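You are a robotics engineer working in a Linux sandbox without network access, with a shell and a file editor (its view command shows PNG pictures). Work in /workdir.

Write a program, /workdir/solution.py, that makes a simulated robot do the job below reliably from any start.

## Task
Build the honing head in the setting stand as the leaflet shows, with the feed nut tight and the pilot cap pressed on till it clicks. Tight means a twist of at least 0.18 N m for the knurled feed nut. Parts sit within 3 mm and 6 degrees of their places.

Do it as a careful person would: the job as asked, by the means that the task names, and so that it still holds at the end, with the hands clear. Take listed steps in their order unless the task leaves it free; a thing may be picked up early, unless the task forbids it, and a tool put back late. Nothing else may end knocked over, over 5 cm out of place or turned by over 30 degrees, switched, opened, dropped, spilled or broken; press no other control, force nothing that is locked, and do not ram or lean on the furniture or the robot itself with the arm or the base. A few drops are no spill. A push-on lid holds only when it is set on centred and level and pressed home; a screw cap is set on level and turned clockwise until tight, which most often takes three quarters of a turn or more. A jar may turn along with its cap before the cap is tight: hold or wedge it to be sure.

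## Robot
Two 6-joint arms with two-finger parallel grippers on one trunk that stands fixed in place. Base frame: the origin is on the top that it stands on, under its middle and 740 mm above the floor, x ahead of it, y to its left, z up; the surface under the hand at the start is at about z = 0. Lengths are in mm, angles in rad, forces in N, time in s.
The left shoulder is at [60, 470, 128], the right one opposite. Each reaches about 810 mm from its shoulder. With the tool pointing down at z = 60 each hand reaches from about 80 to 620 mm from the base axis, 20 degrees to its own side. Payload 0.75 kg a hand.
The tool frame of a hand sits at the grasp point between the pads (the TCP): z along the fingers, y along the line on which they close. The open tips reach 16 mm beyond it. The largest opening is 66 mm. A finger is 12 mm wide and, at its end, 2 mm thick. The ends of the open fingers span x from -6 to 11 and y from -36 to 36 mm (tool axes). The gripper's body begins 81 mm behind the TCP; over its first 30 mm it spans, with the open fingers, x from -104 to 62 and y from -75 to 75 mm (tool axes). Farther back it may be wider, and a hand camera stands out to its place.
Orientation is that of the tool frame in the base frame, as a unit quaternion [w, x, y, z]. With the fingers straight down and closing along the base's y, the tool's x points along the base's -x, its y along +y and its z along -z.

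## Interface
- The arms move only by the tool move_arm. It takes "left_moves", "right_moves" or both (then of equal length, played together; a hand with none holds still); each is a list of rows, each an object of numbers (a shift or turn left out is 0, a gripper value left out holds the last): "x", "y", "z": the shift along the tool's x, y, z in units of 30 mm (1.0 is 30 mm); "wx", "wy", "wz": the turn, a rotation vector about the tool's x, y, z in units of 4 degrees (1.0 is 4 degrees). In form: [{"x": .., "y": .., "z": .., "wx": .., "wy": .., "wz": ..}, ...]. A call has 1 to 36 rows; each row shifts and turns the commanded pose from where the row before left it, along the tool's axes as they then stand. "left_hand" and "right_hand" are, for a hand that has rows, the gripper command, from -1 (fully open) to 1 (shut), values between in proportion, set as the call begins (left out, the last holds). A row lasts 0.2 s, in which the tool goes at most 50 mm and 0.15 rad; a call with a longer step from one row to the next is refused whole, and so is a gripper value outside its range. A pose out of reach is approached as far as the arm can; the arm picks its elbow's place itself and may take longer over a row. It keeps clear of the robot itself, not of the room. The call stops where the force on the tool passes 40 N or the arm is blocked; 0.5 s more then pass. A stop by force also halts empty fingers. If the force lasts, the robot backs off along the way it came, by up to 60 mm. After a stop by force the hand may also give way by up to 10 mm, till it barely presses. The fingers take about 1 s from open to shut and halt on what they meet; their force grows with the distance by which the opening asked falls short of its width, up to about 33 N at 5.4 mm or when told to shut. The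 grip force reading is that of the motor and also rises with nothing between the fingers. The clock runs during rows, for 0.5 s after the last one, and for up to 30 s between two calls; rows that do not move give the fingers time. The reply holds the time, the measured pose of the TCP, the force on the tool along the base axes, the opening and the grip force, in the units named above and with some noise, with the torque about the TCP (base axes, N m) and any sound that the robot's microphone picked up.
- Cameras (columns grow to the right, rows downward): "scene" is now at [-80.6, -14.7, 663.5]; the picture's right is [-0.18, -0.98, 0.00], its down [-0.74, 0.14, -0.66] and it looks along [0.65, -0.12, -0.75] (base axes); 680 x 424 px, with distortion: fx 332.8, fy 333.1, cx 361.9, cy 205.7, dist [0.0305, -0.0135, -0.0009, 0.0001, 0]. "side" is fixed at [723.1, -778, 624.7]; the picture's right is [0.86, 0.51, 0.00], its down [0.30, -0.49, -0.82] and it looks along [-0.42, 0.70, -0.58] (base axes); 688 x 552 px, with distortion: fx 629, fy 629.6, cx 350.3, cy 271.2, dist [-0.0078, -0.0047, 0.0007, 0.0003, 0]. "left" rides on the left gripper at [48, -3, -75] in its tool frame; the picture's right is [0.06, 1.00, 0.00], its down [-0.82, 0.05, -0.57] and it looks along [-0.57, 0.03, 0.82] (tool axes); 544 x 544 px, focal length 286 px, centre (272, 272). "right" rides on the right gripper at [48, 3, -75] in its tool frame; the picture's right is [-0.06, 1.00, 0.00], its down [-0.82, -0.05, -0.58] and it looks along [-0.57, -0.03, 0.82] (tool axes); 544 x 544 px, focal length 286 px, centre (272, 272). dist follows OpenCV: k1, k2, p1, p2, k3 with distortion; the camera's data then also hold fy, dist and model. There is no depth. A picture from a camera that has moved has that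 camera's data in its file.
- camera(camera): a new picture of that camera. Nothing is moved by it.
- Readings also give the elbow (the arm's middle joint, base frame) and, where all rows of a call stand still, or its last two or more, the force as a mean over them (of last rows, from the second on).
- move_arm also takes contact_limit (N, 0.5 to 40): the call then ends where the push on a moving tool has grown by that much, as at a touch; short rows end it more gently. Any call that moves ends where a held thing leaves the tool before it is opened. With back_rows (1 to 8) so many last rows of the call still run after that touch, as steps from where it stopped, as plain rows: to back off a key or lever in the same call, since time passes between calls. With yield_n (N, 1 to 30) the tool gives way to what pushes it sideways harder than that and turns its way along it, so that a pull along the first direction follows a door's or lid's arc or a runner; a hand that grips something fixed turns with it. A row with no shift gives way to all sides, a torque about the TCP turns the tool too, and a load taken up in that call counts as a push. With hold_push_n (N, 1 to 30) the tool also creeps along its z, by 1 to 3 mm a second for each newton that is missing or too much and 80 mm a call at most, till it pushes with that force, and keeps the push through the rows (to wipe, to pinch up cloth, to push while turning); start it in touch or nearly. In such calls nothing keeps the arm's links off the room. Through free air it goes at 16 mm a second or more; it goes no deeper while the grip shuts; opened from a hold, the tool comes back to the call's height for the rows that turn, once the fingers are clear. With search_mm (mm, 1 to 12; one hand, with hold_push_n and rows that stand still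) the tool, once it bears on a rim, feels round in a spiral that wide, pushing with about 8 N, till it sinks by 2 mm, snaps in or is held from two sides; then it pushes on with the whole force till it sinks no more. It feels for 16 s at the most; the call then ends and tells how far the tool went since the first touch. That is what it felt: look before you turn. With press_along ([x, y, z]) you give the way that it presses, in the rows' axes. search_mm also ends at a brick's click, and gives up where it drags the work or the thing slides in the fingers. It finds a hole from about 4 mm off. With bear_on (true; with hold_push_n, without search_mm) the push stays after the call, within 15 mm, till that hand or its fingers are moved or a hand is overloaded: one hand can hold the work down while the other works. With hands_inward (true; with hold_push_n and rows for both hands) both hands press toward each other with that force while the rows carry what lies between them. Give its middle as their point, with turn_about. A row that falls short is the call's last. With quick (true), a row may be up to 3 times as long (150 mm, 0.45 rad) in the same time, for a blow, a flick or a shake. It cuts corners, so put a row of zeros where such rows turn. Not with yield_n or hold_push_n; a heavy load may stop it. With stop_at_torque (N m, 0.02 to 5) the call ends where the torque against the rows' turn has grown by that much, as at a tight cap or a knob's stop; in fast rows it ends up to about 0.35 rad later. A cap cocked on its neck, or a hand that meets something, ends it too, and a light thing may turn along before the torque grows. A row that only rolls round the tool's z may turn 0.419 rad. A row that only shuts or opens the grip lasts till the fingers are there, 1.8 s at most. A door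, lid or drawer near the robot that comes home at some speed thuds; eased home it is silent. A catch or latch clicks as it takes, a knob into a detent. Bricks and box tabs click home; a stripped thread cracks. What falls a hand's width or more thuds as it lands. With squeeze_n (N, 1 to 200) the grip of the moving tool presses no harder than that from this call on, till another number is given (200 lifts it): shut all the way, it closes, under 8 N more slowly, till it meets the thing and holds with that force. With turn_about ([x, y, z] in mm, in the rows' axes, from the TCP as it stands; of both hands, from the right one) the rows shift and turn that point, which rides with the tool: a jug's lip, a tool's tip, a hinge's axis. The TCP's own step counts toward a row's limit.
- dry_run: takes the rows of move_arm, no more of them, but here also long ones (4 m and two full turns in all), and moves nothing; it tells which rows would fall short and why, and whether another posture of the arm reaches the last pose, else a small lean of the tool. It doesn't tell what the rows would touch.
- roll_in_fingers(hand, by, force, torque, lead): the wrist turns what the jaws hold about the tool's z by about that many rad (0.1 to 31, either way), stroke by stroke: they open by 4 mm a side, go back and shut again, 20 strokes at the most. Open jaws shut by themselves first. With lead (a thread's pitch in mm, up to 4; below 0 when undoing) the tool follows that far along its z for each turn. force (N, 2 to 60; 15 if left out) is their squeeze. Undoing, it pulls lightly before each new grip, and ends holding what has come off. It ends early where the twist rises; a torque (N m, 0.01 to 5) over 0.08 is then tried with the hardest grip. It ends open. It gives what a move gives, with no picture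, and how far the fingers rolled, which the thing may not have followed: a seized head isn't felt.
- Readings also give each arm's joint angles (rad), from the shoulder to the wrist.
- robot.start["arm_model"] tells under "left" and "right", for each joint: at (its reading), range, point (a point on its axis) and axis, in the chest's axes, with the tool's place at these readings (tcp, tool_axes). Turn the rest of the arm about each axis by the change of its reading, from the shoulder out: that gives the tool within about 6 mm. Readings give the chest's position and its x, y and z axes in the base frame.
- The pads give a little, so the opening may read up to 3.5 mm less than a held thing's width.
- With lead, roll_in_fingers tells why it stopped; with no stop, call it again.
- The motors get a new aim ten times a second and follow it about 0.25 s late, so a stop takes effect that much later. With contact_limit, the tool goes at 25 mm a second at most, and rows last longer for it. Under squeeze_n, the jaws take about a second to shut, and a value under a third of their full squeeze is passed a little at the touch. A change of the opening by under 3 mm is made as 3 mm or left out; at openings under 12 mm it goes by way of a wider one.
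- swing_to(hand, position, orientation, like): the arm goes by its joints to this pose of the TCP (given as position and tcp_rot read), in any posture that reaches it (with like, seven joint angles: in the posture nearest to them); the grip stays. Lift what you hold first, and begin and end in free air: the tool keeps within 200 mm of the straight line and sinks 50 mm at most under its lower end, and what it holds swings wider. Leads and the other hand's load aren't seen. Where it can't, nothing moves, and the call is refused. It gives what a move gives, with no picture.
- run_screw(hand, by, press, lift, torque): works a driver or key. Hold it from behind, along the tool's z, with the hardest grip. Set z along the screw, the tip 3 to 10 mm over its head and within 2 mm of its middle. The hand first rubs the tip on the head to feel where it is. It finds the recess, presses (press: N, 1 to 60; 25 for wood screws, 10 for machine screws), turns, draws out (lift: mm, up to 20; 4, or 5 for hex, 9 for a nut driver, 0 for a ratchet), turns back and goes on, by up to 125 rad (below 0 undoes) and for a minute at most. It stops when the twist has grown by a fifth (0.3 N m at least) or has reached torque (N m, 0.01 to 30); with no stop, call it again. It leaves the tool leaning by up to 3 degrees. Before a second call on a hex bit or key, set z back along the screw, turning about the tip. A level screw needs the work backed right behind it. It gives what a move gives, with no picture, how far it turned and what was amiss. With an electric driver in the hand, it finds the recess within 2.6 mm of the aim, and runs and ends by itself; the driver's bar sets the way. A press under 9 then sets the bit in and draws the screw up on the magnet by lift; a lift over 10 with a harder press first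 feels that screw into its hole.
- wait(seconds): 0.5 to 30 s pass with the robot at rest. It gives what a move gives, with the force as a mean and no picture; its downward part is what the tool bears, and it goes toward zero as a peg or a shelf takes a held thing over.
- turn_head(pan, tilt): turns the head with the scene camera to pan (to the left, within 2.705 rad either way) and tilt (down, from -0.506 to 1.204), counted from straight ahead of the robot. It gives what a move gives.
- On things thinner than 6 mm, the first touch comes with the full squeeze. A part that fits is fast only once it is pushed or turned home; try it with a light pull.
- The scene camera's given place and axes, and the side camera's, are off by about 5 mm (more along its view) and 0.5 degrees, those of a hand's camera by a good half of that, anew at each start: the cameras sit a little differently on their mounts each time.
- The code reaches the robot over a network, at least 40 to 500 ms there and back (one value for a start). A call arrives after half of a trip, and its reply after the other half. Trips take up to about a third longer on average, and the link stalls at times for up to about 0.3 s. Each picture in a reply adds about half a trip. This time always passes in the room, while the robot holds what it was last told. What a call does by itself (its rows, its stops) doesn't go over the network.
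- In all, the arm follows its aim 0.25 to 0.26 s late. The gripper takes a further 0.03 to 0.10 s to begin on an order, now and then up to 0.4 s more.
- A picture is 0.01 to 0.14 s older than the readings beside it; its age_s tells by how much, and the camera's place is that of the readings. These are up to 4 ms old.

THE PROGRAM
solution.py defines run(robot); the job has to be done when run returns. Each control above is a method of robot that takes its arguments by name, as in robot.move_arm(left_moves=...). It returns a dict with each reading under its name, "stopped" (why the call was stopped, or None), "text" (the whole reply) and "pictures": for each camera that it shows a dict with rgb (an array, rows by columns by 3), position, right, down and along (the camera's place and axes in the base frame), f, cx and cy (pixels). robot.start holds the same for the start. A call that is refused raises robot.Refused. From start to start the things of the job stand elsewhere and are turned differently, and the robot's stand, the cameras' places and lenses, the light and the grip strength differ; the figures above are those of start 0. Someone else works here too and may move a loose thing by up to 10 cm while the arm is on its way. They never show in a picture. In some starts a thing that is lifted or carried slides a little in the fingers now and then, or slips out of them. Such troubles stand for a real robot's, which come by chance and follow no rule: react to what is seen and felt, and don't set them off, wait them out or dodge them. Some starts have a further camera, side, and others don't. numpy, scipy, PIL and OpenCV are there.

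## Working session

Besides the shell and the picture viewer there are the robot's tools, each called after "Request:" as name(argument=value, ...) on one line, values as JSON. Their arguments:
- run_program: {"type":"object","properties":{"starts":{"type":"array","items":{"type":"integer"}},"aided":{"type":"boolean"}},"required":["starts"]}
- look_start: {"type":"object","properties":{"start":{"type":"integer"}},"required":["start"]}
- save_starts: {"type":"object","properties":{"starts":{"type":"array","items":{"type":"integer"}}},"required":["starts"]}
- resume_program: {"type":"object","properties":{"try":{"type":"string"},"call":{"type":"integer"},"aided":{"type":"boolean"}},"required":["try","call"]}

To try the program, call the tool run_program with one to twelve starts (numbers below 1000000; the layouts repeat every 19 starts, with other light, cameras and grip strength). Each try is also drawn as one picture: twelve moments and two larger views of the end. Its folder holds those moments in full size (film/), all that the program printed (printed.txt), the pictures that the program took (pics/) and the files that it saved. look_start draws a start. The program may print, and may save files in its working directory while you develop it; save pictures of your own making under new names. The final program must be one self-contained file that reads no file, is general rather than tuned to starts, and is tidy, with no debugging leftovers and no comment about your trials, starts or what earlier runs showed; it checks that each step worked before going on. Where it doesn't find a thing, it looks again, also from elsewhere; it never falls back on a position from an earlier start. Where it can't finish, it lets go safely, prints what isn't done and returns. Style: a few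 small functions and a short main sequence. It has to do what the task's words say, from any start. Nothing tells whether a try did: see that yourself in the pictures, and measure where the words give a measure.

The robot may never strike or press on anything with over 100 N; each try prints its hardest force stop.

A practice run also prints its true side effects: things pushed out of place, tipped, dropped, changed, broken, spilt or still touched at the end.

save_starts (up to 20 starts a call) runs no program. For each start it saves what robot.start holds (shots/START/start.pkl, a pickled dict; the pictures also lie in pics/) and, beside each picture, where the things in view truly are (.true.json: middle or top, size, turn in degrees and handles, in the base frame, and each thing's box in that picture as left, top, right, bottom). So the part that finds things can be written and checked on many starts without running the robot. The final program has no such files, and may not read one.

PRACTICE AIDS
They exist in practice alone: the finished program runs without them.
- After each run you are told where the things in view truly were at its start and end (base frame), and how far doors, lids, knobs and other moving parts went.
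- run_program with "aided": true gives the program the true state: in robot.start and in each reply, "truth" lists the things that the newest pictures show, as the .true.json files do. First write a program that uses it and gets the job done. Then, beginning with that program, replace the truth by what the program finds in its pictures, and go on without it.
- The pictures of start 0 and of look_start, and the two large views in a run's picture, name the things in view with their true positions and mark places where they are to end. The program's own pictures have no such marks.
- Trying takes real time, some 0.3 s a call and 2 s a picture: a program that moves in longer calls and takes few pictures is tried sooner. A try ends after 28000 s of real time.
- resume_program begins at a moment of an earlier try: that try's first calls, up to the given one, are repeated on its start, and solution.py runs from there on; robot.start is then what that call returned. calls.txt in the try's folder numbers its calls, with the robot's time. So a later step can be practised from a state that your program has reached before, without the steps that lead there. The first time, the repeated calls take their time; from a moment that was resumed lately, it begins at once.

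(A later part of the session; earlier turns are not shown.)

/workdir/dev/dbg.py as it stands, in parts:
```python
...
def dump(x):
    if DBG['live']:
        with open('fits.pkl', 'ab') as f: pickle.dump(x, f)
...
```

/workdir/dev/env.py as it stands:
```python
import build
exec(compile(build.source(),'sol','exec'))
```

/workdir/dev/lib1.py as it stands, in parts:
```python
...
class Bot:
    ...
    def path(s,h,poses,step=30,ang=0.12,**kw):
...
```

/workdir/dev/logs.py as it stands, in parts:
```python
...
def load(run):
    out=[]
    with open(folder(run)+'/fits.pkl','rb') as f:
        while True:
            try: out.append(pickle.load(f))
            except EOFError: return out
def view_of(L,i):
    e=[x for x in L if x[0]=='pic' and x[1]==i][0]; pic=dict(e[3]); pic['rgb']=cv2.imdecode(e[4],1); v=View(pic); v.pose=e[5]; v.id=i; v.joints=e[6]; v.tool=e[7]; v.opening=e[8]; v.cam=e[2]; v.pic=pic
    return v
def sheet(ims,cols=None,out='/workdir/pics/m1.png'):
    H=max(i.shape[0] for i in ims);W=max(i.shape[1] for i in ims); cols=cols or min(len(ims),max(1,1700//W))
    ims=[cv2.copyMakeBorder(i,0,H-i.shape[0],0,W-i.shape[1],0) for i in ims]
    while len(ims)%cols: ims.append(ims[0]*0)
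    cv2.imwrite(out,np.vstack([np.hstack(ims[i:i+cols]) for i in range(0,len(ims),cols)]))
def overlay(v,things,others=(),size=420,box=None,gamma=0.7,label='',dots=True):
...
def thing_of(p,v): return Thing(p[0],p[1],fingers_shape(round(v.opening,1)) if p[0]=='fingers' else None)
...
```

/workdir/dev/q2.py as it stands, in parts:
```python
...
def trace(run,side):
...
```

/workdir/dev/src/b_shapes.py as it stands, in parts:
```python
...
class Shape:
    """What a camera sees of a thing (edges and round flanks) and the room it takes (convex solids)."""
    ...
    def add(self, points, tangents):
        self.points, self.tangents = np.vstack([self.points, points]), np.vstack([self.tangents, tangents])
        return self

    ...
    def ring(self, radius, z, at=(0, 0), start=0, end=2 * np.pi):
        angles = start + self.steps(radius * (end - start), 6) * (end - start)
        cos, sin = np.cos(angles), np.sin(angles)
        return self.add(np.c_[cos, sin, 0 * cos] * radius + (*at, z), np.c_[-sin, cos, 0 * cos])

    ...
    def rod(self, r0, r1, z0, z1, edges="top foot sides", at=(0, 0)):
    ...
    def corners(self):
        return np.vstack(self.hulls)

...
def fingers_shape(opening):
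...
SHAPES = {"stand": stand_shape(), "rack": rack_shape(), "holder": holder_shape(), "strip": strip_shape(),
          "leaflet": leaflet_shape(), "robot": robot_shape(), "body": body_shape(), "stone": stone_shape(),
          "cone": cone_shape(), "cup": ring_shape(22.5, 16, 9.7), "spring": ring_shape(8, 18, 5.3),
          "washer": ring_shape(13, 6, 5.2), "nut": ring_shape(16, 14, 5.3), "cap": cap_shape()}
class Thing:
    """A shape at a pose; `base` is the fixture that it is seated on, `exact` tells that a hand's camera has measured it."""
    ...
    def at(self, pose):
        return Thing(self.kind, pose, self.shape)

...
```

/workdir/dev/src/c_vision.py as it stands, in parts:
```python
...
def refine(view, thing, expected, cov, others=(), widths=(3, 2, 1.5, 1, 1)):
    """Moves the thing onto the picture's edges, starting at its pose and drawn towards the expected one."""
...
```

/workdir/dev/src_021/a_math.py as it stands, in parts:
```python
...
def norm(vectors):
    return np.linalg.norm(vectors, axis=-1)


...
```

```bash
cd /workdir; grep -h -A1 "^examined" runs/022_*/log.txt | grep -v "^--" | paste - - | python3 -c "
import sys,re,numpy as np
D={}
for l in sys.stdin:
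    k=l.split()[1]; n=[float(x) for x in re.findall(r'-?\d+\.?\d*',l)]
    if len(n)>=10: D.setdefault(k,[]).append('%.2f(%.1f %.1f %.1f)'%(n[0],n[1]-n[7],n[2]-n[8],n[3]-n[9]))
for k in D: print(k,' '.join(D[k]))
"; grep -h -B3 -A3 "left the tool" runs/022_start17/log.txt | cut -c1-260 | head -20; grep -h "MOVED" runs/022_*/log.txt | cut -c1-160
```

```text
body 0.64(-6.0 5.3 -0.6) 0.65(2.6 -4.1 -0.8) 0.56(0.2 -0.6 -0.4) 0.61(-1.7 1.2 0.7) 0.33(6.7 4.3 -0.1) 0.37(3.3 5.7 0.5) 0.35(3.6 5.6 0.3) 0.32(6.1 3.5 0.6) 0.32(5.9 4.9 -2.1) 0.35(3.5 6.0 0.6) 0.36(3.3 5.6 1.1) 0.30(3.5 5.7 -0.7) 0.58(6.0 1.9 -0.4) 0.69(-1.0 1.7 -0.2) 0.58(-2.6 0.3 -1.6) 0.63(3.0 0.8 -1.2)
cone 0.63(-6.1 2.0 -0.4) 0.61(-4.1 -2.6 -3.9) 0.62(1.0 -2.2 -0.2) 0.52(-2.5 1.4 -1.6) 0.59(8.2 2.5 1.3) 0.69(-2.1 0.6 -1.0) 0.34(-0.7 1.1 1.1) 0.63(-2.3 0.9 0.3) 0.36(-0.2 1.2 -1.5) 0.58(-2.0 0.4 1.1) 0.36(-0.4 1.4 0.8) 0.59(-2.2 0.4 1.1) 0.38(-1.0 1.1 1.0) 0.55(-1.8 0.2 -1.2) 0.63(5.4 -1.0 0.5)
cup 0.64(-7.1 1.1 0.6) 0.70(1.0 -0.3 1.1) 0.63(0.4 -0.3 -0.6) 0.61(-1.9 1.7 -2.1) 0.63(5.7 -0.2 -0.1) 0.62(-1.9 0.3 -0.0) 0.69(3.5 2.6 -0.2)
spring 0.51(-6.2 4.1 -0.1) 0.55(-2.2 -4.8 0.1) 0.64(-0.2 0.8 -3.9) 0.51(2.4 -1.0 0.3) 0.59(-2.6 0.2 -1.5) 0.52(5.6 -1.3 -0.7) 0.25(2.4 6.0 -2.5) 0.00(-2.6 2.9 0.0) 0.31(1.2 -0.7 -5.2) 0.00(3.2 10.0 0.0) 0.33(-0.2 0.0 -2.0) 0.00(7.2 -4.5 0.0) 0.00(0.7 -2.8 0.0) 0.33(-0.2 -1.3 -6.5) 0.54(5.9 -1.0 0.3)
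washer 0.65(-4.1 2.7 -2.0) 0.49(-3.1 -5.5 -4.2) 0.57(-4.1 -5.6 -1.0) 0.47(-3.5 -5.3 -2.9) 0.53(-3.7 -5.6 -3.1) 0.52(-3.1 -5.4 -3.9) 0.54(-2.9 -5.3 -4.3) 0.52(-3.8 -5.8 -3.2) 0.55(-3.2 -5.3 -3.6) 0.60(-1.5 1.6 -2.2) 0.50(1.1 2.5 -2.2) 0.45(8.7 1.1 -1.2) 0.43(6.0 -0.1 -1.2)
nut 0.49(-5.6 5.0 -2.1) 0.43(2.1 -0.3 0.4) 0.39(-1.2 2.9 -0.6) 0.57(6.2 -1.0 -3.5) 0.41(2.0 2.4 -1.6)
cap 0.69(-5.4 3.6 -0.3) 0.62(1.0 -2.2 -0.7) 0.63(-1.4 2.9 -0.5) 0.57(7.8 -0.3 -0.0) 0.60(7.6 -1.2 -0.2) 0.63(3.1 -0.2 -0.5)
   glide [-0.58  0.33  0.69] [0.8, 1.5, 2.4]
   glide [ 0.48 -0.02 -0.3 ] [-0.3, 1.2, 2.4]
   grip 0 15.60 32.80
   >> 237 move_arm stopped in row 3 (right hand): the held thing left the tool; the commanded pose is now the measured one
== TROUBLE stopped in row 3 (right hand): the held thing left the tool; the commanded pose is now the measured one | call 237 t 323.20 cpu 27.37 MB 182
== trouble | call 237 t 323.20 cpu 27.37 MB 182
   travel right 19 0 [ 0.15 -0.45  1.7   0.    1.75  0.15]
MOVED cone [81.19 -4.45 25.46] {'name': 'expander cone', 'centre': [92.0, -25.0, 8.0], 'size': [17.0, 17.0, 50.0], 'yaw': -156.0, 'tilt': 90, 'foot_top_z': [-3.0, 20.0]}
MOVED spring [ 195.81 -169.25    9.  ] {'name': 'feed spring', 'centre': [265.0, -202.0, 9.0], 'size': [16.0, 16.0, 18.0], 'yaw': 80.0, 'tilt': 0, 'foot_top_z':
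MOVED cap [ 405.82 -227.34    9.  ] {'name': 'pilot cap', 'centre': [405.0, -301.0, 9.0], 'size': [18.0, 18.0, 18.0], 'yaw': -74.0, 'tilt': 0, 'foot_top_z': [0.
MOVED cone [81.19 -4.45 25.46] {'name': 'expander cone', 'centre': [92.0, -25.0, 8.0], 'size': [17.0, 17.0, 50.0], 'yaw': -156.0, 'tilt': 90, 'foot_top_z': [-3.
```

```bash
cd /workdir; grep -B2 SLIPPED runs/022_*/log.txt | grep -v "^--\|SLIPPED" | sed 's/runs.022_start//; s/.log.txt-   fit//' | paste - - | cut -c1-190; grep -n "examined spring" runs/022_*/log.txt; grep -A1 "seated? cup 0.36" runs/022_*/log.txt
```

```text
1 #38 stone 0.81 75 [-0.1  -0.03  0.35] [ 0.    0.19 -0.01]	1 #38 stone 0.89 61 [ 0.74 -0.07 -0.38] [-0.05 -0.33 -0.02]
1 #41 stone 0.82 111 [-0.6 -0.1  0.7] [-0.12  0.43  0.01]	1 #41 stone 0.89 98 [-1.35 -0.12  0.96] [-0.15  1.6  -0.03]
1 #64 spring 0.34 96 [ 0.32 -0.12 -0.3 ] [ 0.25 -0.12 -0.01]	1 #64 spring 0.45 93 [ 1.48  0.2  -2.08] [ 0.61 -0.79 -0.05]
1 #72 washer 0.45 127 [ 0.19 -0.32  1.11] [ 0.09 -0.47 -0.01]	1 #72 washer 0.52 131 [-0.17 -0.5   1.99] [-0.05 -0.21 -0.02]
1 #80 nut 0.48 168 [ 0.78 -0.1   0.4 ] [ 0.    0.45 -0.01]	1 #80 nut 0.54 168 [ 0.6  -0.35  0.61] [-2.26  2.25 -0.04]
10 #25 stone 0.75 99 [-0.79  0.26 -0.69] [ 0.07  0.45 -0.02]	10 #25 stone 0.87 98 [ 0.2   0.33 -1.92] [ 0.13 -0.05 -0.14]
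10 #42 cone 0.42 143 [ 0.21 -0.3   0.58] [-0.55  0.79 -0.  ]	10 #42 cone 0.53 145 [-0.85 -0.83  4.88] [-0.08  0.37 -0.01]
10 #58 spring 0.40 103 [ 0.23  0.05 -0.17] [ 0.36 -0.28  0.  ]	10 #58 spring 0.55 100 [ 1.05  0.81 -1.1 ] [ 1.99 -2.   -0.  ]
11 #29 stone 0.49 186 [ 0.1  0.3 -0.4] [-0.14  0.39 -0.32]	11 #29 stone 0.60 200 [-0.66  0.27  1.39] [-0.32  2.2  -0.87]
11 #39 stone 0.34 200 [-0.52  0.24 -0.32] [-0.04  0.43 -0.3 ]	11 #39 stone 0.55 114 [-6.5   0.15  0.95] [-0.29  6.85 -0.31]
11 #41 stone 0.51 113 [-0.24  0.08 -0.14] [0.09 0.01 0.03]	11 #41 stone 0.58 140 [ 0.13  0.29 -0.86] [ 0.27 -0.65 -0.25]
11 #67 spring 0.36 93 [0.36 0.65 0.04] [ 0.11 -0.1  -0.  ]	11 #67 spring 0.51 89 [ 1.68  1.8  -4.17] [-5.11  2.57 -0.05]
11 #86 nut 0.44 170 [0.9  0.92 0.37] [-0.16  0.13 -0.01]	11 #86 nut 0.54 165 [0.88 0.84 0.25] [-2.99  1.76 -0.03]
13 #42 stone 0.53 287 [-0.99 -0.61  0.38] [-0.55  0.47 -0.19]	13 #42 stone 0.64 291 [-4.76 -0.49  1.74] [-0.41  6.52 -0.3 ]
13 #67 spring 0.47 97 [-0.28 -0.05 -0.31] [ 0.04  0.45 -0.  ]	13 #67 spring 0.54 89 [-1.25  0.19 -3.81] [-0.4  -6.07  0.05]
13 #83 nut 0.42 173 [ 0.35  0.02 -0.18] [-0.06  0.34 -0.  ]	13 #83 nut 0.49 174 [ 0.79  0.7  -1.46] [-1.37  2.13 -0.  ]
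16 #61 spring 0.36 97 [-0.26  0.   -0.56] [ 0.29  0.2  -0.  ]	16 #61 spring 0.53 95 [-1.09  0.88 -2.17] [ 1.39  0.93 -0.  ]
16 #77 nut 0.47 166 [0.32 0.51 0.32] [-0.27  0.23  0.  ]	16 #77 nut 0.56 168 [0.23 0.42 0.23] [-2.41  1.82  0.  ]
17 #25 stone 0.70 101 [-0.36  0.49  0.35] [ 0.33  0.29 -0.07]	17 #25 stone 0.81 115 [-6.22 -0.04  0.3 ] [-0.24  6.22 -0.55]
17 #29 stone 0.55 190 [-0.48 -0.02 -0.16] [-0.55  0.74 -0.14]	17 #29 stone 0.63 217 [-0.55 -0.17  0.5 ] [-0.91  1.2  -0.78]
17 #39 stone 0.37 194 [ 0.06  0.24 -0.31] [-0.12  0.01 -0.05]	17 #39 stone 0.57 73 [-7.86 -0.08  0.28] [-0.44  7.89  0.26]
17 #41 stone 0.50 68 [ 0.25 -0.01 -0.26] [0.05 0.37 0.03]	17 #41 stone 0.59 121 [ 3.65  0.29 -0.63] [ 0.38 -2.99  0.14]
5 #58 spring 0.34 93 [ 0.37  0.21 -0.5 ] [ 0.25 -0.21 -0.  ]	5 #58 spring 0.49 91 [ 1.24  0.98 -2.57] [ 0.53 -0.51 -0.  ]
runs/022_start1/log.txt:450:examined spring 0.51 [ 436.84 -161.88    8.93] [-0. -0.  1.]
runs/022_start10/log.txt:417:examined spring 0.55 [ 410.8  -196.8     9.07] [-0. -0.  1.]
runs/022_start11/log.txt:457:examined spring 0.64 [ 195.84 -169.25    5.07] [ 0. -0.  1.]
runs/022_start11/log.txt:474:examined spring 0.51 [ 267.36 -203.      9.33] [-0.  0.  1.]
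runs/022_start13/log.txt:495:examined spring 0.59 [198.4  -42.79   7.53] [-0.  0.  1.]
runs/022_start16/log.txt:442:examined spring 0.52 [183.58 -57.29   8.32] [-0.  0.  1.]
runs/022_start4/log.txt:428:examined spring 0.25 [163.45 -72.95   6.45] [ 0. -0.  1.]
runs/022_start4/log.txt:442:examined spring 0.00 [158.38 -76.12   9.  ] [0. 0. 1.]
runs/022_start4/log.txt:453:examined spring 0.31 [162.17 -79.68   3.83] [-0.  0.  1.]
runs/022_start4/log.txt:466:examined spring 0.00 [164.22 -68.98   9.  ] [0. 0. 1.]
runs/022_start4/log.txt:477:examined spring 0.33 [160.76 -78.99   7.04] [-0.  0.  1.]
runs/022_start4/log.txt:524:examined spring 0.00 [168.18 -83.45   9.  ] [0. 0. 1.]
runs/022_start4/log.txt:537:examined spring 0.00 [161.69 -81.79   9.  ] [0. 0. 1.]
runs/022_start4/log.txt:552:examined spring 0.33 [160.83 -80.32   2.46] [-0.  0.  1.]
runs/022_start5/log.txt:415:examined spring 0.54 [369.91 -36.04   9.27] [-0.  0.  1.]
runs/022_start11/log.txt:seated? cup 0.36 236 [ 0.93 -0.62  5.57]
runs/022_start11/log.txt-   TRUTH cup [([220.0, -102.0, 115.0], 119.0, 19)]
```

```bash
cd /workdir; n=$(grep -n "== cup picked" runs/022_start11/log.txt | cut -d: -f1); sed -n "$((n-8)),$((n+45))p" runs/022_start11/log.txt | cut -c1-170; grep "TRUTH cup" runs/022_start11/log.txt | tail -3; ls runs/022_start11 | head -50 | tr '\n' ' '
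```

```text
   fit #54 cup 0.62 256 [-0.31 -0.02 -0.06] [-0.01  0.01 -0.01]
   TRUTH cup [([339.0, -28.0, 8.0], 131.0, 0)]
   glide [-0.35  0.14  0.46] [0.1, 1.0, 2.3]
   glide [-0.43 -0.45 -0.56] [0.1, 1.2, 3.3]
   glide [-0.2   0.37  0.12] [0.5, 1.2, 2.5]
   grip 0 44.00 32.50
   fit #55 cup 0.58 259 [0.35 0.05 0.34] [-0.01 -0.03 -0.  ]
   fit #55 cup 0.58 259 [0.36 0.03 0.37] [-0.06 -0.06 -0.01]
== cup picked | call 262 t 354.20 cpu 31.04 MB 181
   TRUTH cup [([338.0, -30.0, 58.0], 131.0, 0)]
   travel right 15 2 [ 1.16  0.15  1.42 -0.01  1.56  0.4 ]
   fit #56 stand 0.61 260 [-0.33 -0.24  0.08] [-0.03  0.03  0.04]
   sight stand 0.10
   fit #56 cup 0.55 258 [0.33 0.04 0.36] [-0.11  0.01 -0.  ]
   fit #56 cup 0.55 259 [0.33 0.01 0.39] [-0.19  0.   -0.01]
   glide [-0.21  1.43 -2.22] [3.7, 6.6, 1.3]
   fit #57 stand 0.60 263 [-0.18  0.06 -0.01] [0.01 0.   0.03]
   sight stand 0.02
   fit #57 cup 0.54 258 [0.33 0.05 0.33] [-0.06 -0.01 -0.  ]
   fit #57 cup 0.54 258 [0.34 0.04 0.35] [-0.1  -0.01 -0.01]
   glide [-0.74 -0.21 -1.53] [1.9, 4.7, 1.0]
   glide [-0.75 -0.24 -1.83] [0.5, 1.0, 0.3]
   glide [-0.84 -0.33 -1.83] [0.5, 2.1, 0.2]
   glide [-0.61  0.35 -1.84] [1.4, 4.6, 1.4]
   TRUTH cup [([220.0, -100.0, 184.0], 116.0, 0)]
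   glide [-0.62  0.31 -0.54] [2.1, 4.9, 2.3]
   lower 75.00 74.46 [-0.62  0.31] [2.1, 4.9, 2.3]
   glide [ 0.74 -0.18 -1.87] [2.6, 4.5, 0.6]
   lower 71.00 69.13 [ 0.74 -0.18] [2.6, 4.5, 0.6]
   glide [ 0.53 -0.8  -0.97] [3.7, 4.2, 0.3]
   lower 67.00 66.03 [ 0.53 -0.8 ] [3.7, 4.2, 0.3]
   lower 58.00 59.70 [0.82 0.18] [1.8, 3.9, 0.9]
   lower 49.00 51.39 [0.36 0.04] [1.1, 1.6, 1.8]
   lower 40.00 43.87 [-0.01 -0.7 ] [0.8, 1.4, 1.5]
   lower 31.00 35.58 [-0.06 -0.52] [0.1, 1.5, 2.3]
   lower 22.00 27.80 [-0.27 -0.02] [1.0, 1.2, 1.2]
   lower 13.00 17.57 [-0.6   0.49] [0.3, 0.2, 1.3]
   lower 4.00 9.16 [-0.89  0.1 ] [1.7, -0.1, 1.7]
   lower -0.16 4.76 [-0.67  0.25] [0.7, 2.1, 2.2]
   grip 54.00 54.00 0.00
   fit #58 stand 0.54 302 [ 0.12  0.28 -0.12] [ 0.02 -0.03  0.02]
   sight stand 0.08
   fit #58 cup 0.36 236 [ 1.06 -0.38  5.57] [0.2  0.04 0.02]
seated? cup 0.36 236 [ 0.93 -0.62  5.57]
   TRUTH cup [([220.0, -102.0, 115.0], 119.0, 19)]
== cup | call 285 t 380.00 cpu 32.37 MB 181
   travel right 14 2 [ 0.15 -0.45  1.7   0.    1.75  0.15]
   travel right 11 0 [ 1.23 -0.56  2.47 -0.11  0.8   0.27]
   travel right 11 0 [ 1.12 -0.05  2.03 -0.    1.15 -0.95]
   fit #60 spring 0.65 102 [ 3.75  6.1  -4.97] [ 0.02 -0.02 -0.  ]
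   fit #61 spring 0.62 118 [-3.47 -2.72  1.04] [-0.    0.2  -0.08]
   fit #60 spring 0.36 100 [-1.56 -3.04  6.83] [-90.45 -52.78 -90.3 ]
   fit #61 spring 0.21 91 [ 3.87 -0.81 -4.18] [1.1  0.22 0.08]
examined spring 0.64 [ 195.84 -169.25    5.07] [ 0. -0.  1.]
   TRUTH cup [([338.0, -30.0, 58.0], 131.0, 0)]
   TRUTH cup [([220.0, -100.0, 184.0], 116.0, 0)]
   TRUTH cup [([220.0, -102.0, 115.0], 119.0, 19)]
calls.txt cp_021_prepared.pkl cp_052_body.pkl cp_085_stone.pkl cp_116_stone.pkl cp_144_stone.pkl cp_172_stone.pkl cp_205_stone.pkl cp_245_cone.pkl cp_285_cup.pkl cp_294_trouble.pkl cp_342_spring.pkl cp_374_washer.pkl cp_406_nut.pkl cp_490_tight.pkl cp_522_cap.pkl film film.png fits.pkl log.txt pics printed.txt solution.py 
```

```bash
cd /workdir/dev; grep -n "seated? spring\|seated? washer\|seated? nut\|^tight" ../runs/022_start11/log.txt; grep -n "fit #.* spring" ../runs/022_start11/log.txt | tail -3;  python3 logs.py 22_11 400 57 58 58:cup 59@200,100,480,300 70 71 72 78
```

```text
540:seated? spring 0.47 107 [ 0.31 -0.43  0.85]
596:seated? washer 0.56 112 [-0.04  0.13  0.78]
646:seated? nut 0.58 177 [0.13 0.14 0.75]
717:tight True 37.94
721:seated? nut 0.57 172 [ 0.17  0.64 -1.27]
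521:   fit #72 spring 0.52 91 [ 0.14  0.04 -0.09] [ 0.01  0.07 -0.01]
522:   fit #72 spring 0.54 88 [ 0.45  0.47 -1.66] [-3.39  1.74 -0.04]
539:   fit #73 spring 0.47 107 [ 0.18 -0.5   0.85] [-0.33  0.29 -0.  ]
```

View /workdir/pics/m1.png

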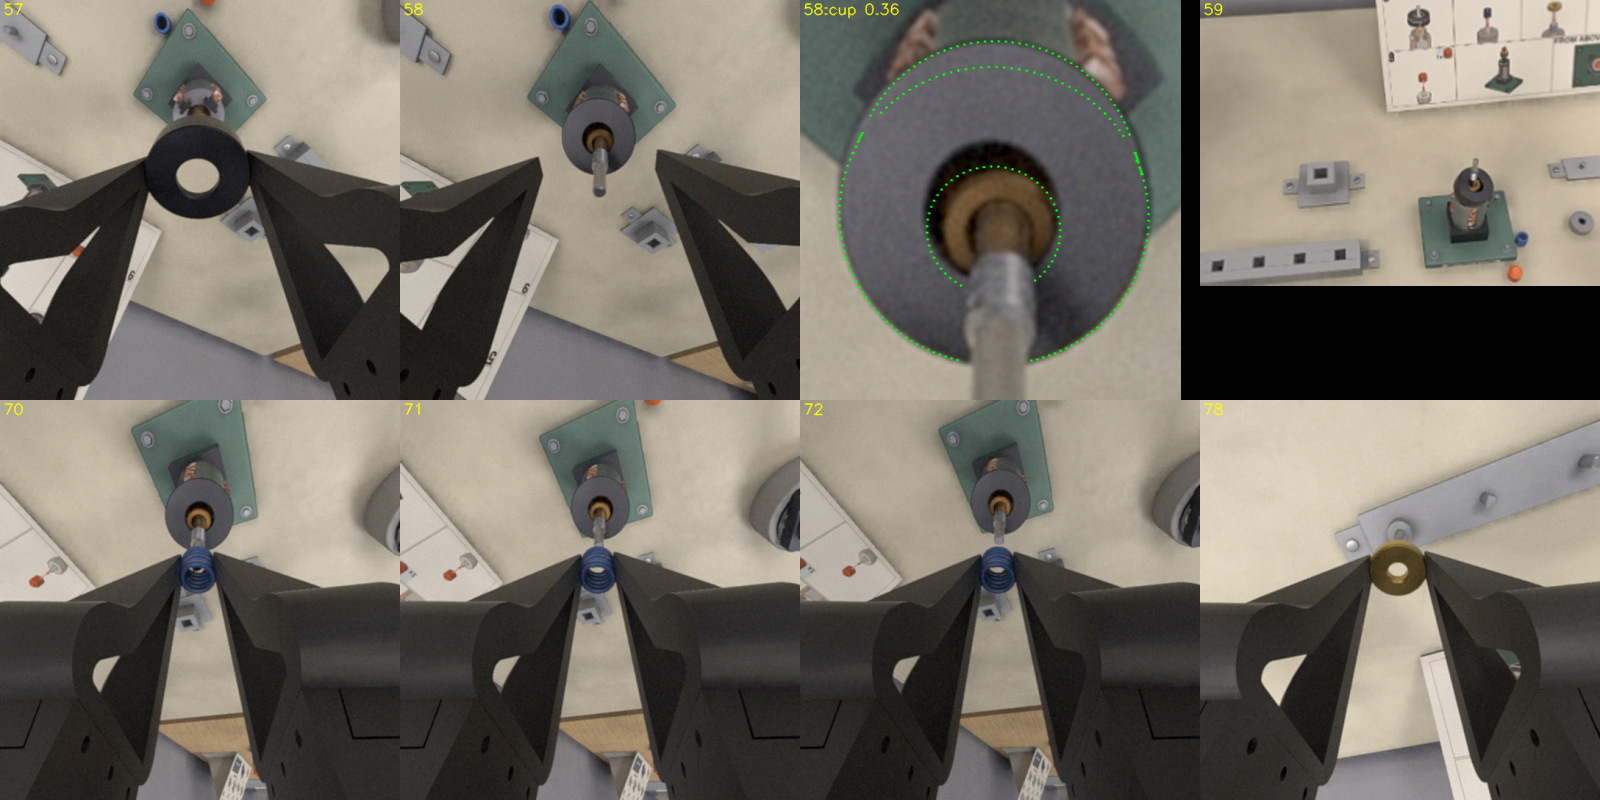

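```bash
cd /workdir/dev; python3 - <<'E'
from logs import *
L=load('22_11'); last=None
for x in L:
    if x[0]=='true' and x[1]>=45:
        s=[(t['name'].split()[-1],t['centre'],t['tilt']) for t in x[2] if any(k in t['name'] for k in('cup','cone','stone')) and t['centre'][2]>40]
        s=[a for a in s if a[0]!='stone' or x[1] in (58,59)]
        if s!=last: print(x[1],s)
        last=s
E
python3 logs.py 22_11 520 57@180,60,380,300 58@180,60,380,300 73@180,60,380,300
```

```text
45 []
47 [('cone', [188.0, -329.0, 75.0], 0)]
48 [('cone', [219.0, -99.0, 221.0], 0)]
49 [('cone', [220.0, -100.0, 211.0], 0)]
50 [('cone', [221.0, -100.0, 95.0], 0)]
55 [('cone', [221.0, -100.0, 95.0], 0), ('cup', [338.0, -30.0, 58.0], 0)]
56 [('cone', [221.0, -100.0, 95.0], 0), ('cup', [219.0, -100.0, 199.0], 0)]
57 [('cone', [221.0, -100.0, 95.0], 0), ('cup', [220.0, -99.0, 192.0], 0)]
58 [('stone', [238.0, -100.0, 79.0], 0), ('stone', [220.0, -117.0, 79.0], 0), ('stone', [221.0, -82.0, 79.0], 0), ('stone', [203.0, -99.0, 79.0], 0), ('cone', [221.0, -100.0, 95.0], 1), ('cup', [220.0, -102.0, 115.0], 19)]
60 [('cone', [221.0, -100.0, 95.0], 1), ('cup', [220.0, -102.0, 115.0], 19)]
70 [('cone', [221.0, -99.0, 95.0], 0), ('cup', [220.0, -101.0, 115.0], 18)]
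71 [('cone', [221.0, -100.0, 95.0], 1), ('cup', [220.0, -102.0, 115.0], 19)]
73 [('cone', [220.0, -100.0, 95.0], 0), ('cup', [220.0, -99.0, 108.0], 0)]
89 [('cone', [220.0, -101.0, 95.0], 0), ('cup', [220.0, -100.0, 108.0], 0)]
91 [('cone', [220.0, -101.0, 95.0], 1), ('cup', [220.0, -100.0, 108.0], 1)]
92 [('cone', [220.0, -101.0, 95.0], 0), ('cup', [220.0, -100.0, 108.0], 0)]
93 [('cone', [220.0, -100.0, 95.0], 0), ('cup', [220.0, -100.0, 108.0], 0)]
94 [('cone', [220.0, -101.0, 95.0], 0), ('cup', [220.0, -100.0, 108.0], 0)]
95 [('cone', [220.0, -100.0, 95.0], 0), ('cup', [220.0, -100.0, 108.0], 0)]
97 [('cone', [220.0, -101.0, 95.0], 0), ('cup', [220.0, -100.0, 108.0], 0)]
98 [('cone', [220.0, -100.0, 95.0], 0), ('cup', [220.0, -100.0, 108.0], 0)]
99 [('cone', [220.0, -100.0, 95.0], 0), ('cup', [221.0, -100.0, 108.0], 0)]
```

View /workdir/pics/m1.png

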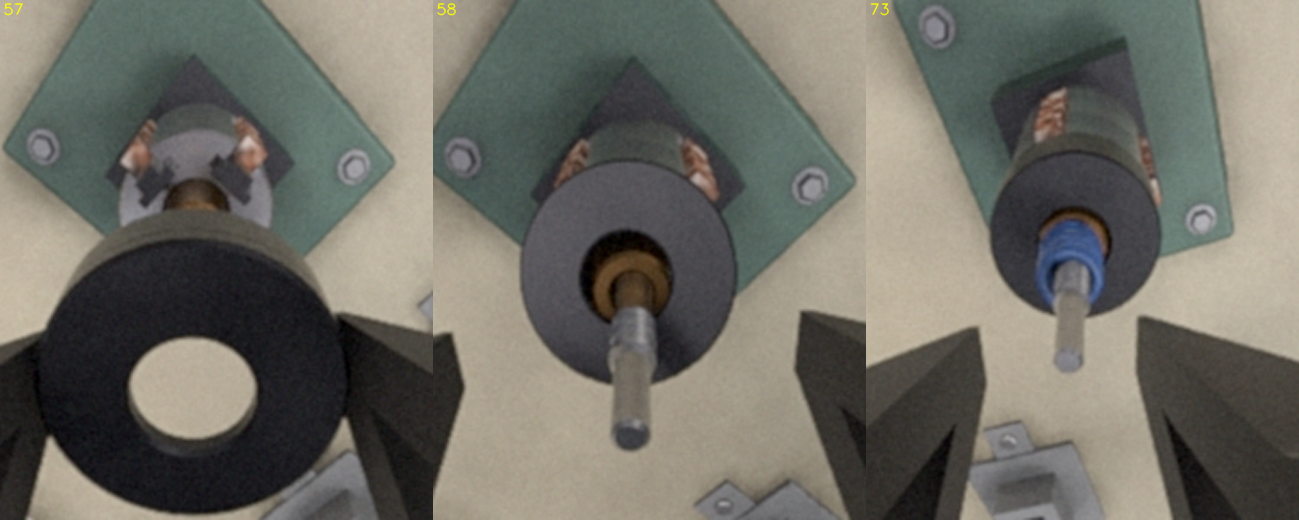

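```bash
cd /workdir/dev; cat > u1.py <<'E'
from logs import *
import os
# collect hand views with the fits of small parts
if not os.path.exists('held.pkl'):
    out=[]
    for r in ['21_0']+['22_%d'%s for s in (5,10,17,1,11,13,16,4)]:
        L=load(r)
        for x in L:
            if x[0]=='fit' and x[2][0] in('spring','nut','washer','cone','cup','cap'):
                p=[y for y in L if y[0]=='pic' and y[1]==x[1]]
                out.append((r,x,p))
    pickle.dump(out,open('held.pkl','wb'))
H=pickle.load(open('held.pkl','rb'))
def cases(kind,what):
    seen=set()
    for r,x,p in H:
        if x[2][0]!=kind or (r,x[1]) in seen or r=='22_4' and kind=='spring': continue
        v=view_of(p,x[1]); v.pose=x[10]; held=v.opening<SHAPES[kind].corners[:,0].max()*2+1
        if (what=='held')!=held: continue
        if not held and (x[8]<0.3 or x[6][2,2]<0.99): continue
        seen.add((r,x[1])); v.blockers=[Thing('fingers',v.tool,fingers_shape(round(v.opening,1)))]
        yield r,v,x
if __name__=='__main__':
    ims=[]
    for kind in sys.argv[1:]:
        C=list(cases(kind,'held'))[::5][:3]+list(cases(kind,'free'))[1::7][:3]
        for r,v,x in C:
            t=Thing(kind,x[6]); ims.append(overlay(v,[t],[thing_of(o,v) for o in x[4]],280,label='%s %d %.2f'%(r,x[1],x[8]),gamma=0.6))
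    sheet(ims,6)
E
python3 u1.py spring nut washer
```

```text
(no output)
```

View /workdir/pics/m1.png

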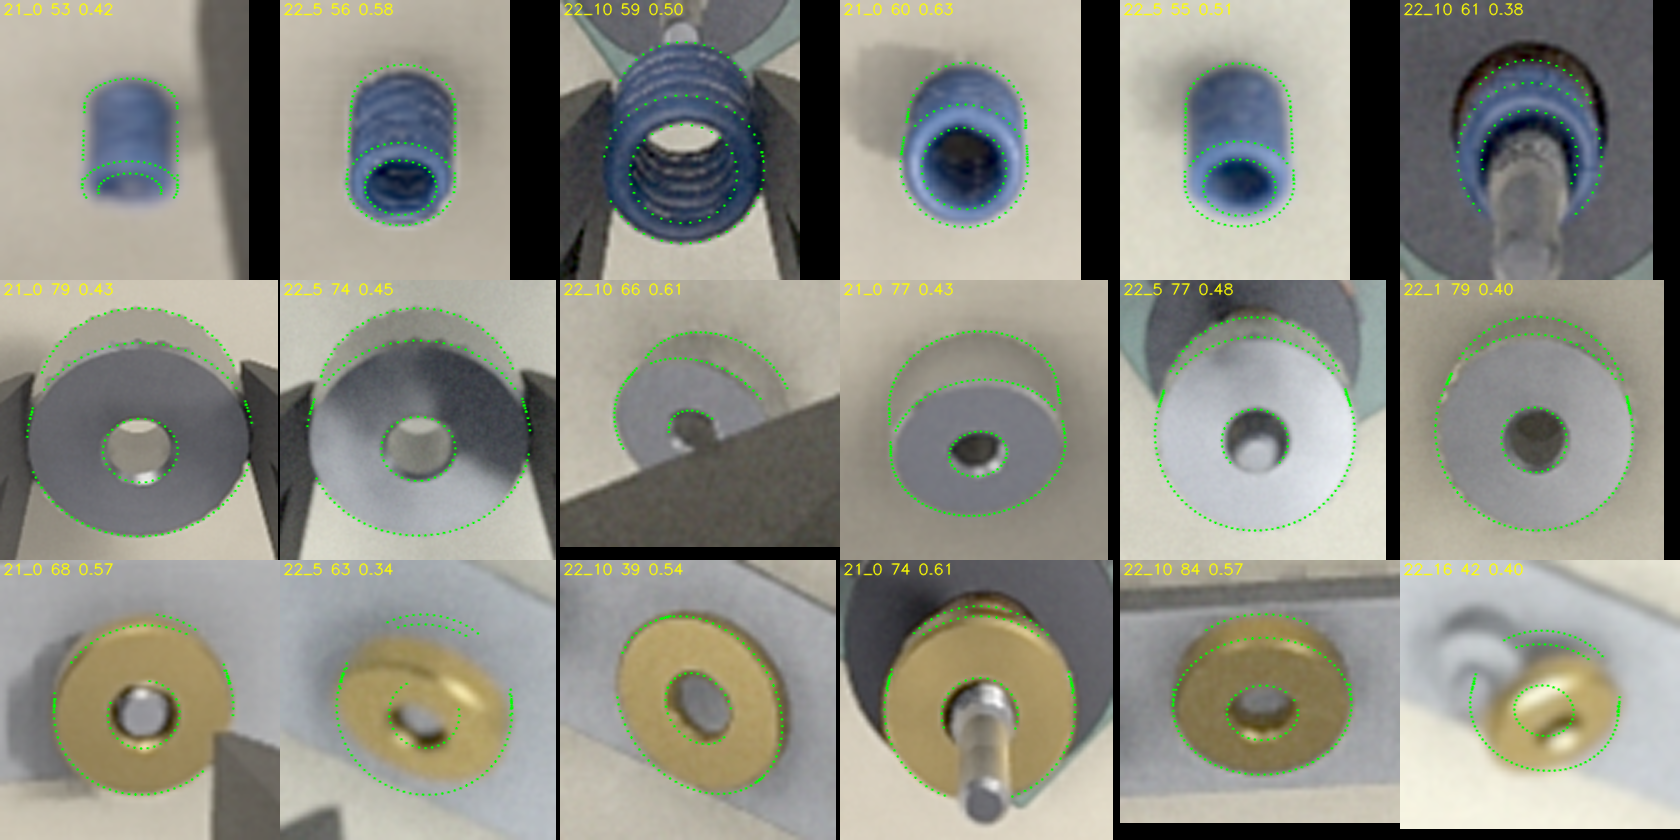

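```bash
cd /workdir/dev; cat > u2.py <<'E'
from u1 import *
def mk(H,R,rt,zt,rb,zb,rf,zf):
    s=Shape(1).rod(R,R,zf,zt,"sides").rod(R-0.7,R-0.7,0,H,"")
    s.hulls,s.planes=[],[]
    s.rod(min(R,rt),min(R,rt),zf,min(zt,zb),"").rod(rf-0.01,rf-0.01,zf,zf+0.5,"")
    if rt<R: s.rod(R,R,zf+(R-rf)*1.2,zt-(R-rt)*1.2,"")
    return s.ring(rt,zt).ring(rf,zf).ring(rb,zb)
def ev(C,sh,kind):
    sc=[];d=[]
    for r,v,x in C:
        t=Thing(kind,x[2][1],sh); oth=[thing_of(o,v) for o in x[4] if norm(o[1][:3,3]-x[2][1][:3,3])<170 and o[0]!='robot']
        f=refine(v,t.at(x[6]),t.pose,x[3],oth,(2,1.5,1,1)); sc.append(f.score)
    return np.mean(sc)
kind=sys.argv[1]
C=[c for c in cases(kind,'held') if c[2][3][0,0]<2 and np.trace(c[2][3][:3,:3])<3.5][:14]+[c for c in cases(kind,'free') if c[2][8]>0.4][:10]
print(len(C))
H,p={'spring':(18,[8,8,17.4,5.3,18,8,0.6]),'nut':(14,[16,16,13.4,5.3,14,16,0.6]),'washer':(6,[13,13,5.4,5.2,6,13,0.6]),'cup':(16,[22.5,22.5,15.4,9.7,16,22.5,0.6])}[kind]
p=np.array(p,float); best=ev(C,mk(H,*p),kind); print('now',ev(C,SHAPES[kind],kind),best)
for step in (0.4,0.4,0.2,0.2,0.1):
    for d in list(np.eye(7))+[np.array([0,-1,1,0,0,0,0])]:
        for s in (step,-step):
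            q=p+s*d
            if q[1]>q[0]+0.01 or q[5]>q[0]+0.01 or q[2]>H+0.01 or q[4]>H+0.01 or q[6]<0: continue
            e=ev(C,mk(H,*q),kind)
            if e>best+0.001: best,p=e,q; break
    print('%.3f'%best,p)
E
export OMP_NUM_THREADS=1; (python3 u2.py spring; python3 u2.py washer) > o1.txt & (python3 u2.py nut; python3 u2.py cup) > o2.txt; wait; cat o1.txt o2.txt
```

```text
24
now 0.46471308496595615 0.46471308496595615
0.486 [ 8.4  8.  17.   5.7 17.6  8.   0.6]
0.488 [ 8.   8.  17.   5.7 17.6  8.   0.6]
0.523 [ 8.2  7.8 17.   5.5 17.6  8.   0.6]
0.523 [ 8.2  7.8 17.   5.5 17.6  8.   0.6]
0.526 [ 8.2  7.9 16.9  5.5 17.6  8.   0.6]
24
now 0.5536118559477318 0.5536118559477318
0.586 [13.  13.   5.   4.8  6.  13.   0.6]
0.644 [13.  13.   5.4  4.4  5.6 12.6  0.6]
0.645 [13.2 13.   5.4  4.4  5.6 12.6  0.6]
0.645 [13.2 13.   5.4  4.4  5.6 12.6  0.6]
0.660 [13.2 13.1  5.4  4.5  5.6 12.6  0.7]
24
now 0.5086016688789541 0.5086016688789541
0.560 [16.  15.6 13.8  5.3 14.  16.   0.6]
0.575 [16.4 15.6 13.8  5.3 14.  15.6  0.6]
0.577 [16.4 15.4 13.8  5.3 14.  15.8  0.6]
0.577 [16.4 15.4 13.8  5.3 14.  15.8  0.6]
0.580 [16.4 15.5 13.8  5.3 14.  15.8  0.6]
24
now 0.6248710810569124 0.6248710810569124
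0.648 [22.5 22.5 15.   9.7 16.  22.5  0.6]
0.656 [22.5 22.5 14.6  9.7 16.  22.5  0.2]
0.656 [22.5 22.5 14.6  9.7 16.  22.5  0.2]
0.656 [22.5 22.5 14.6  9.7 16.  22.5  0.2]
0.657 [22.5 22.5 14.6  9.7 16.  22.5  0.1]
```

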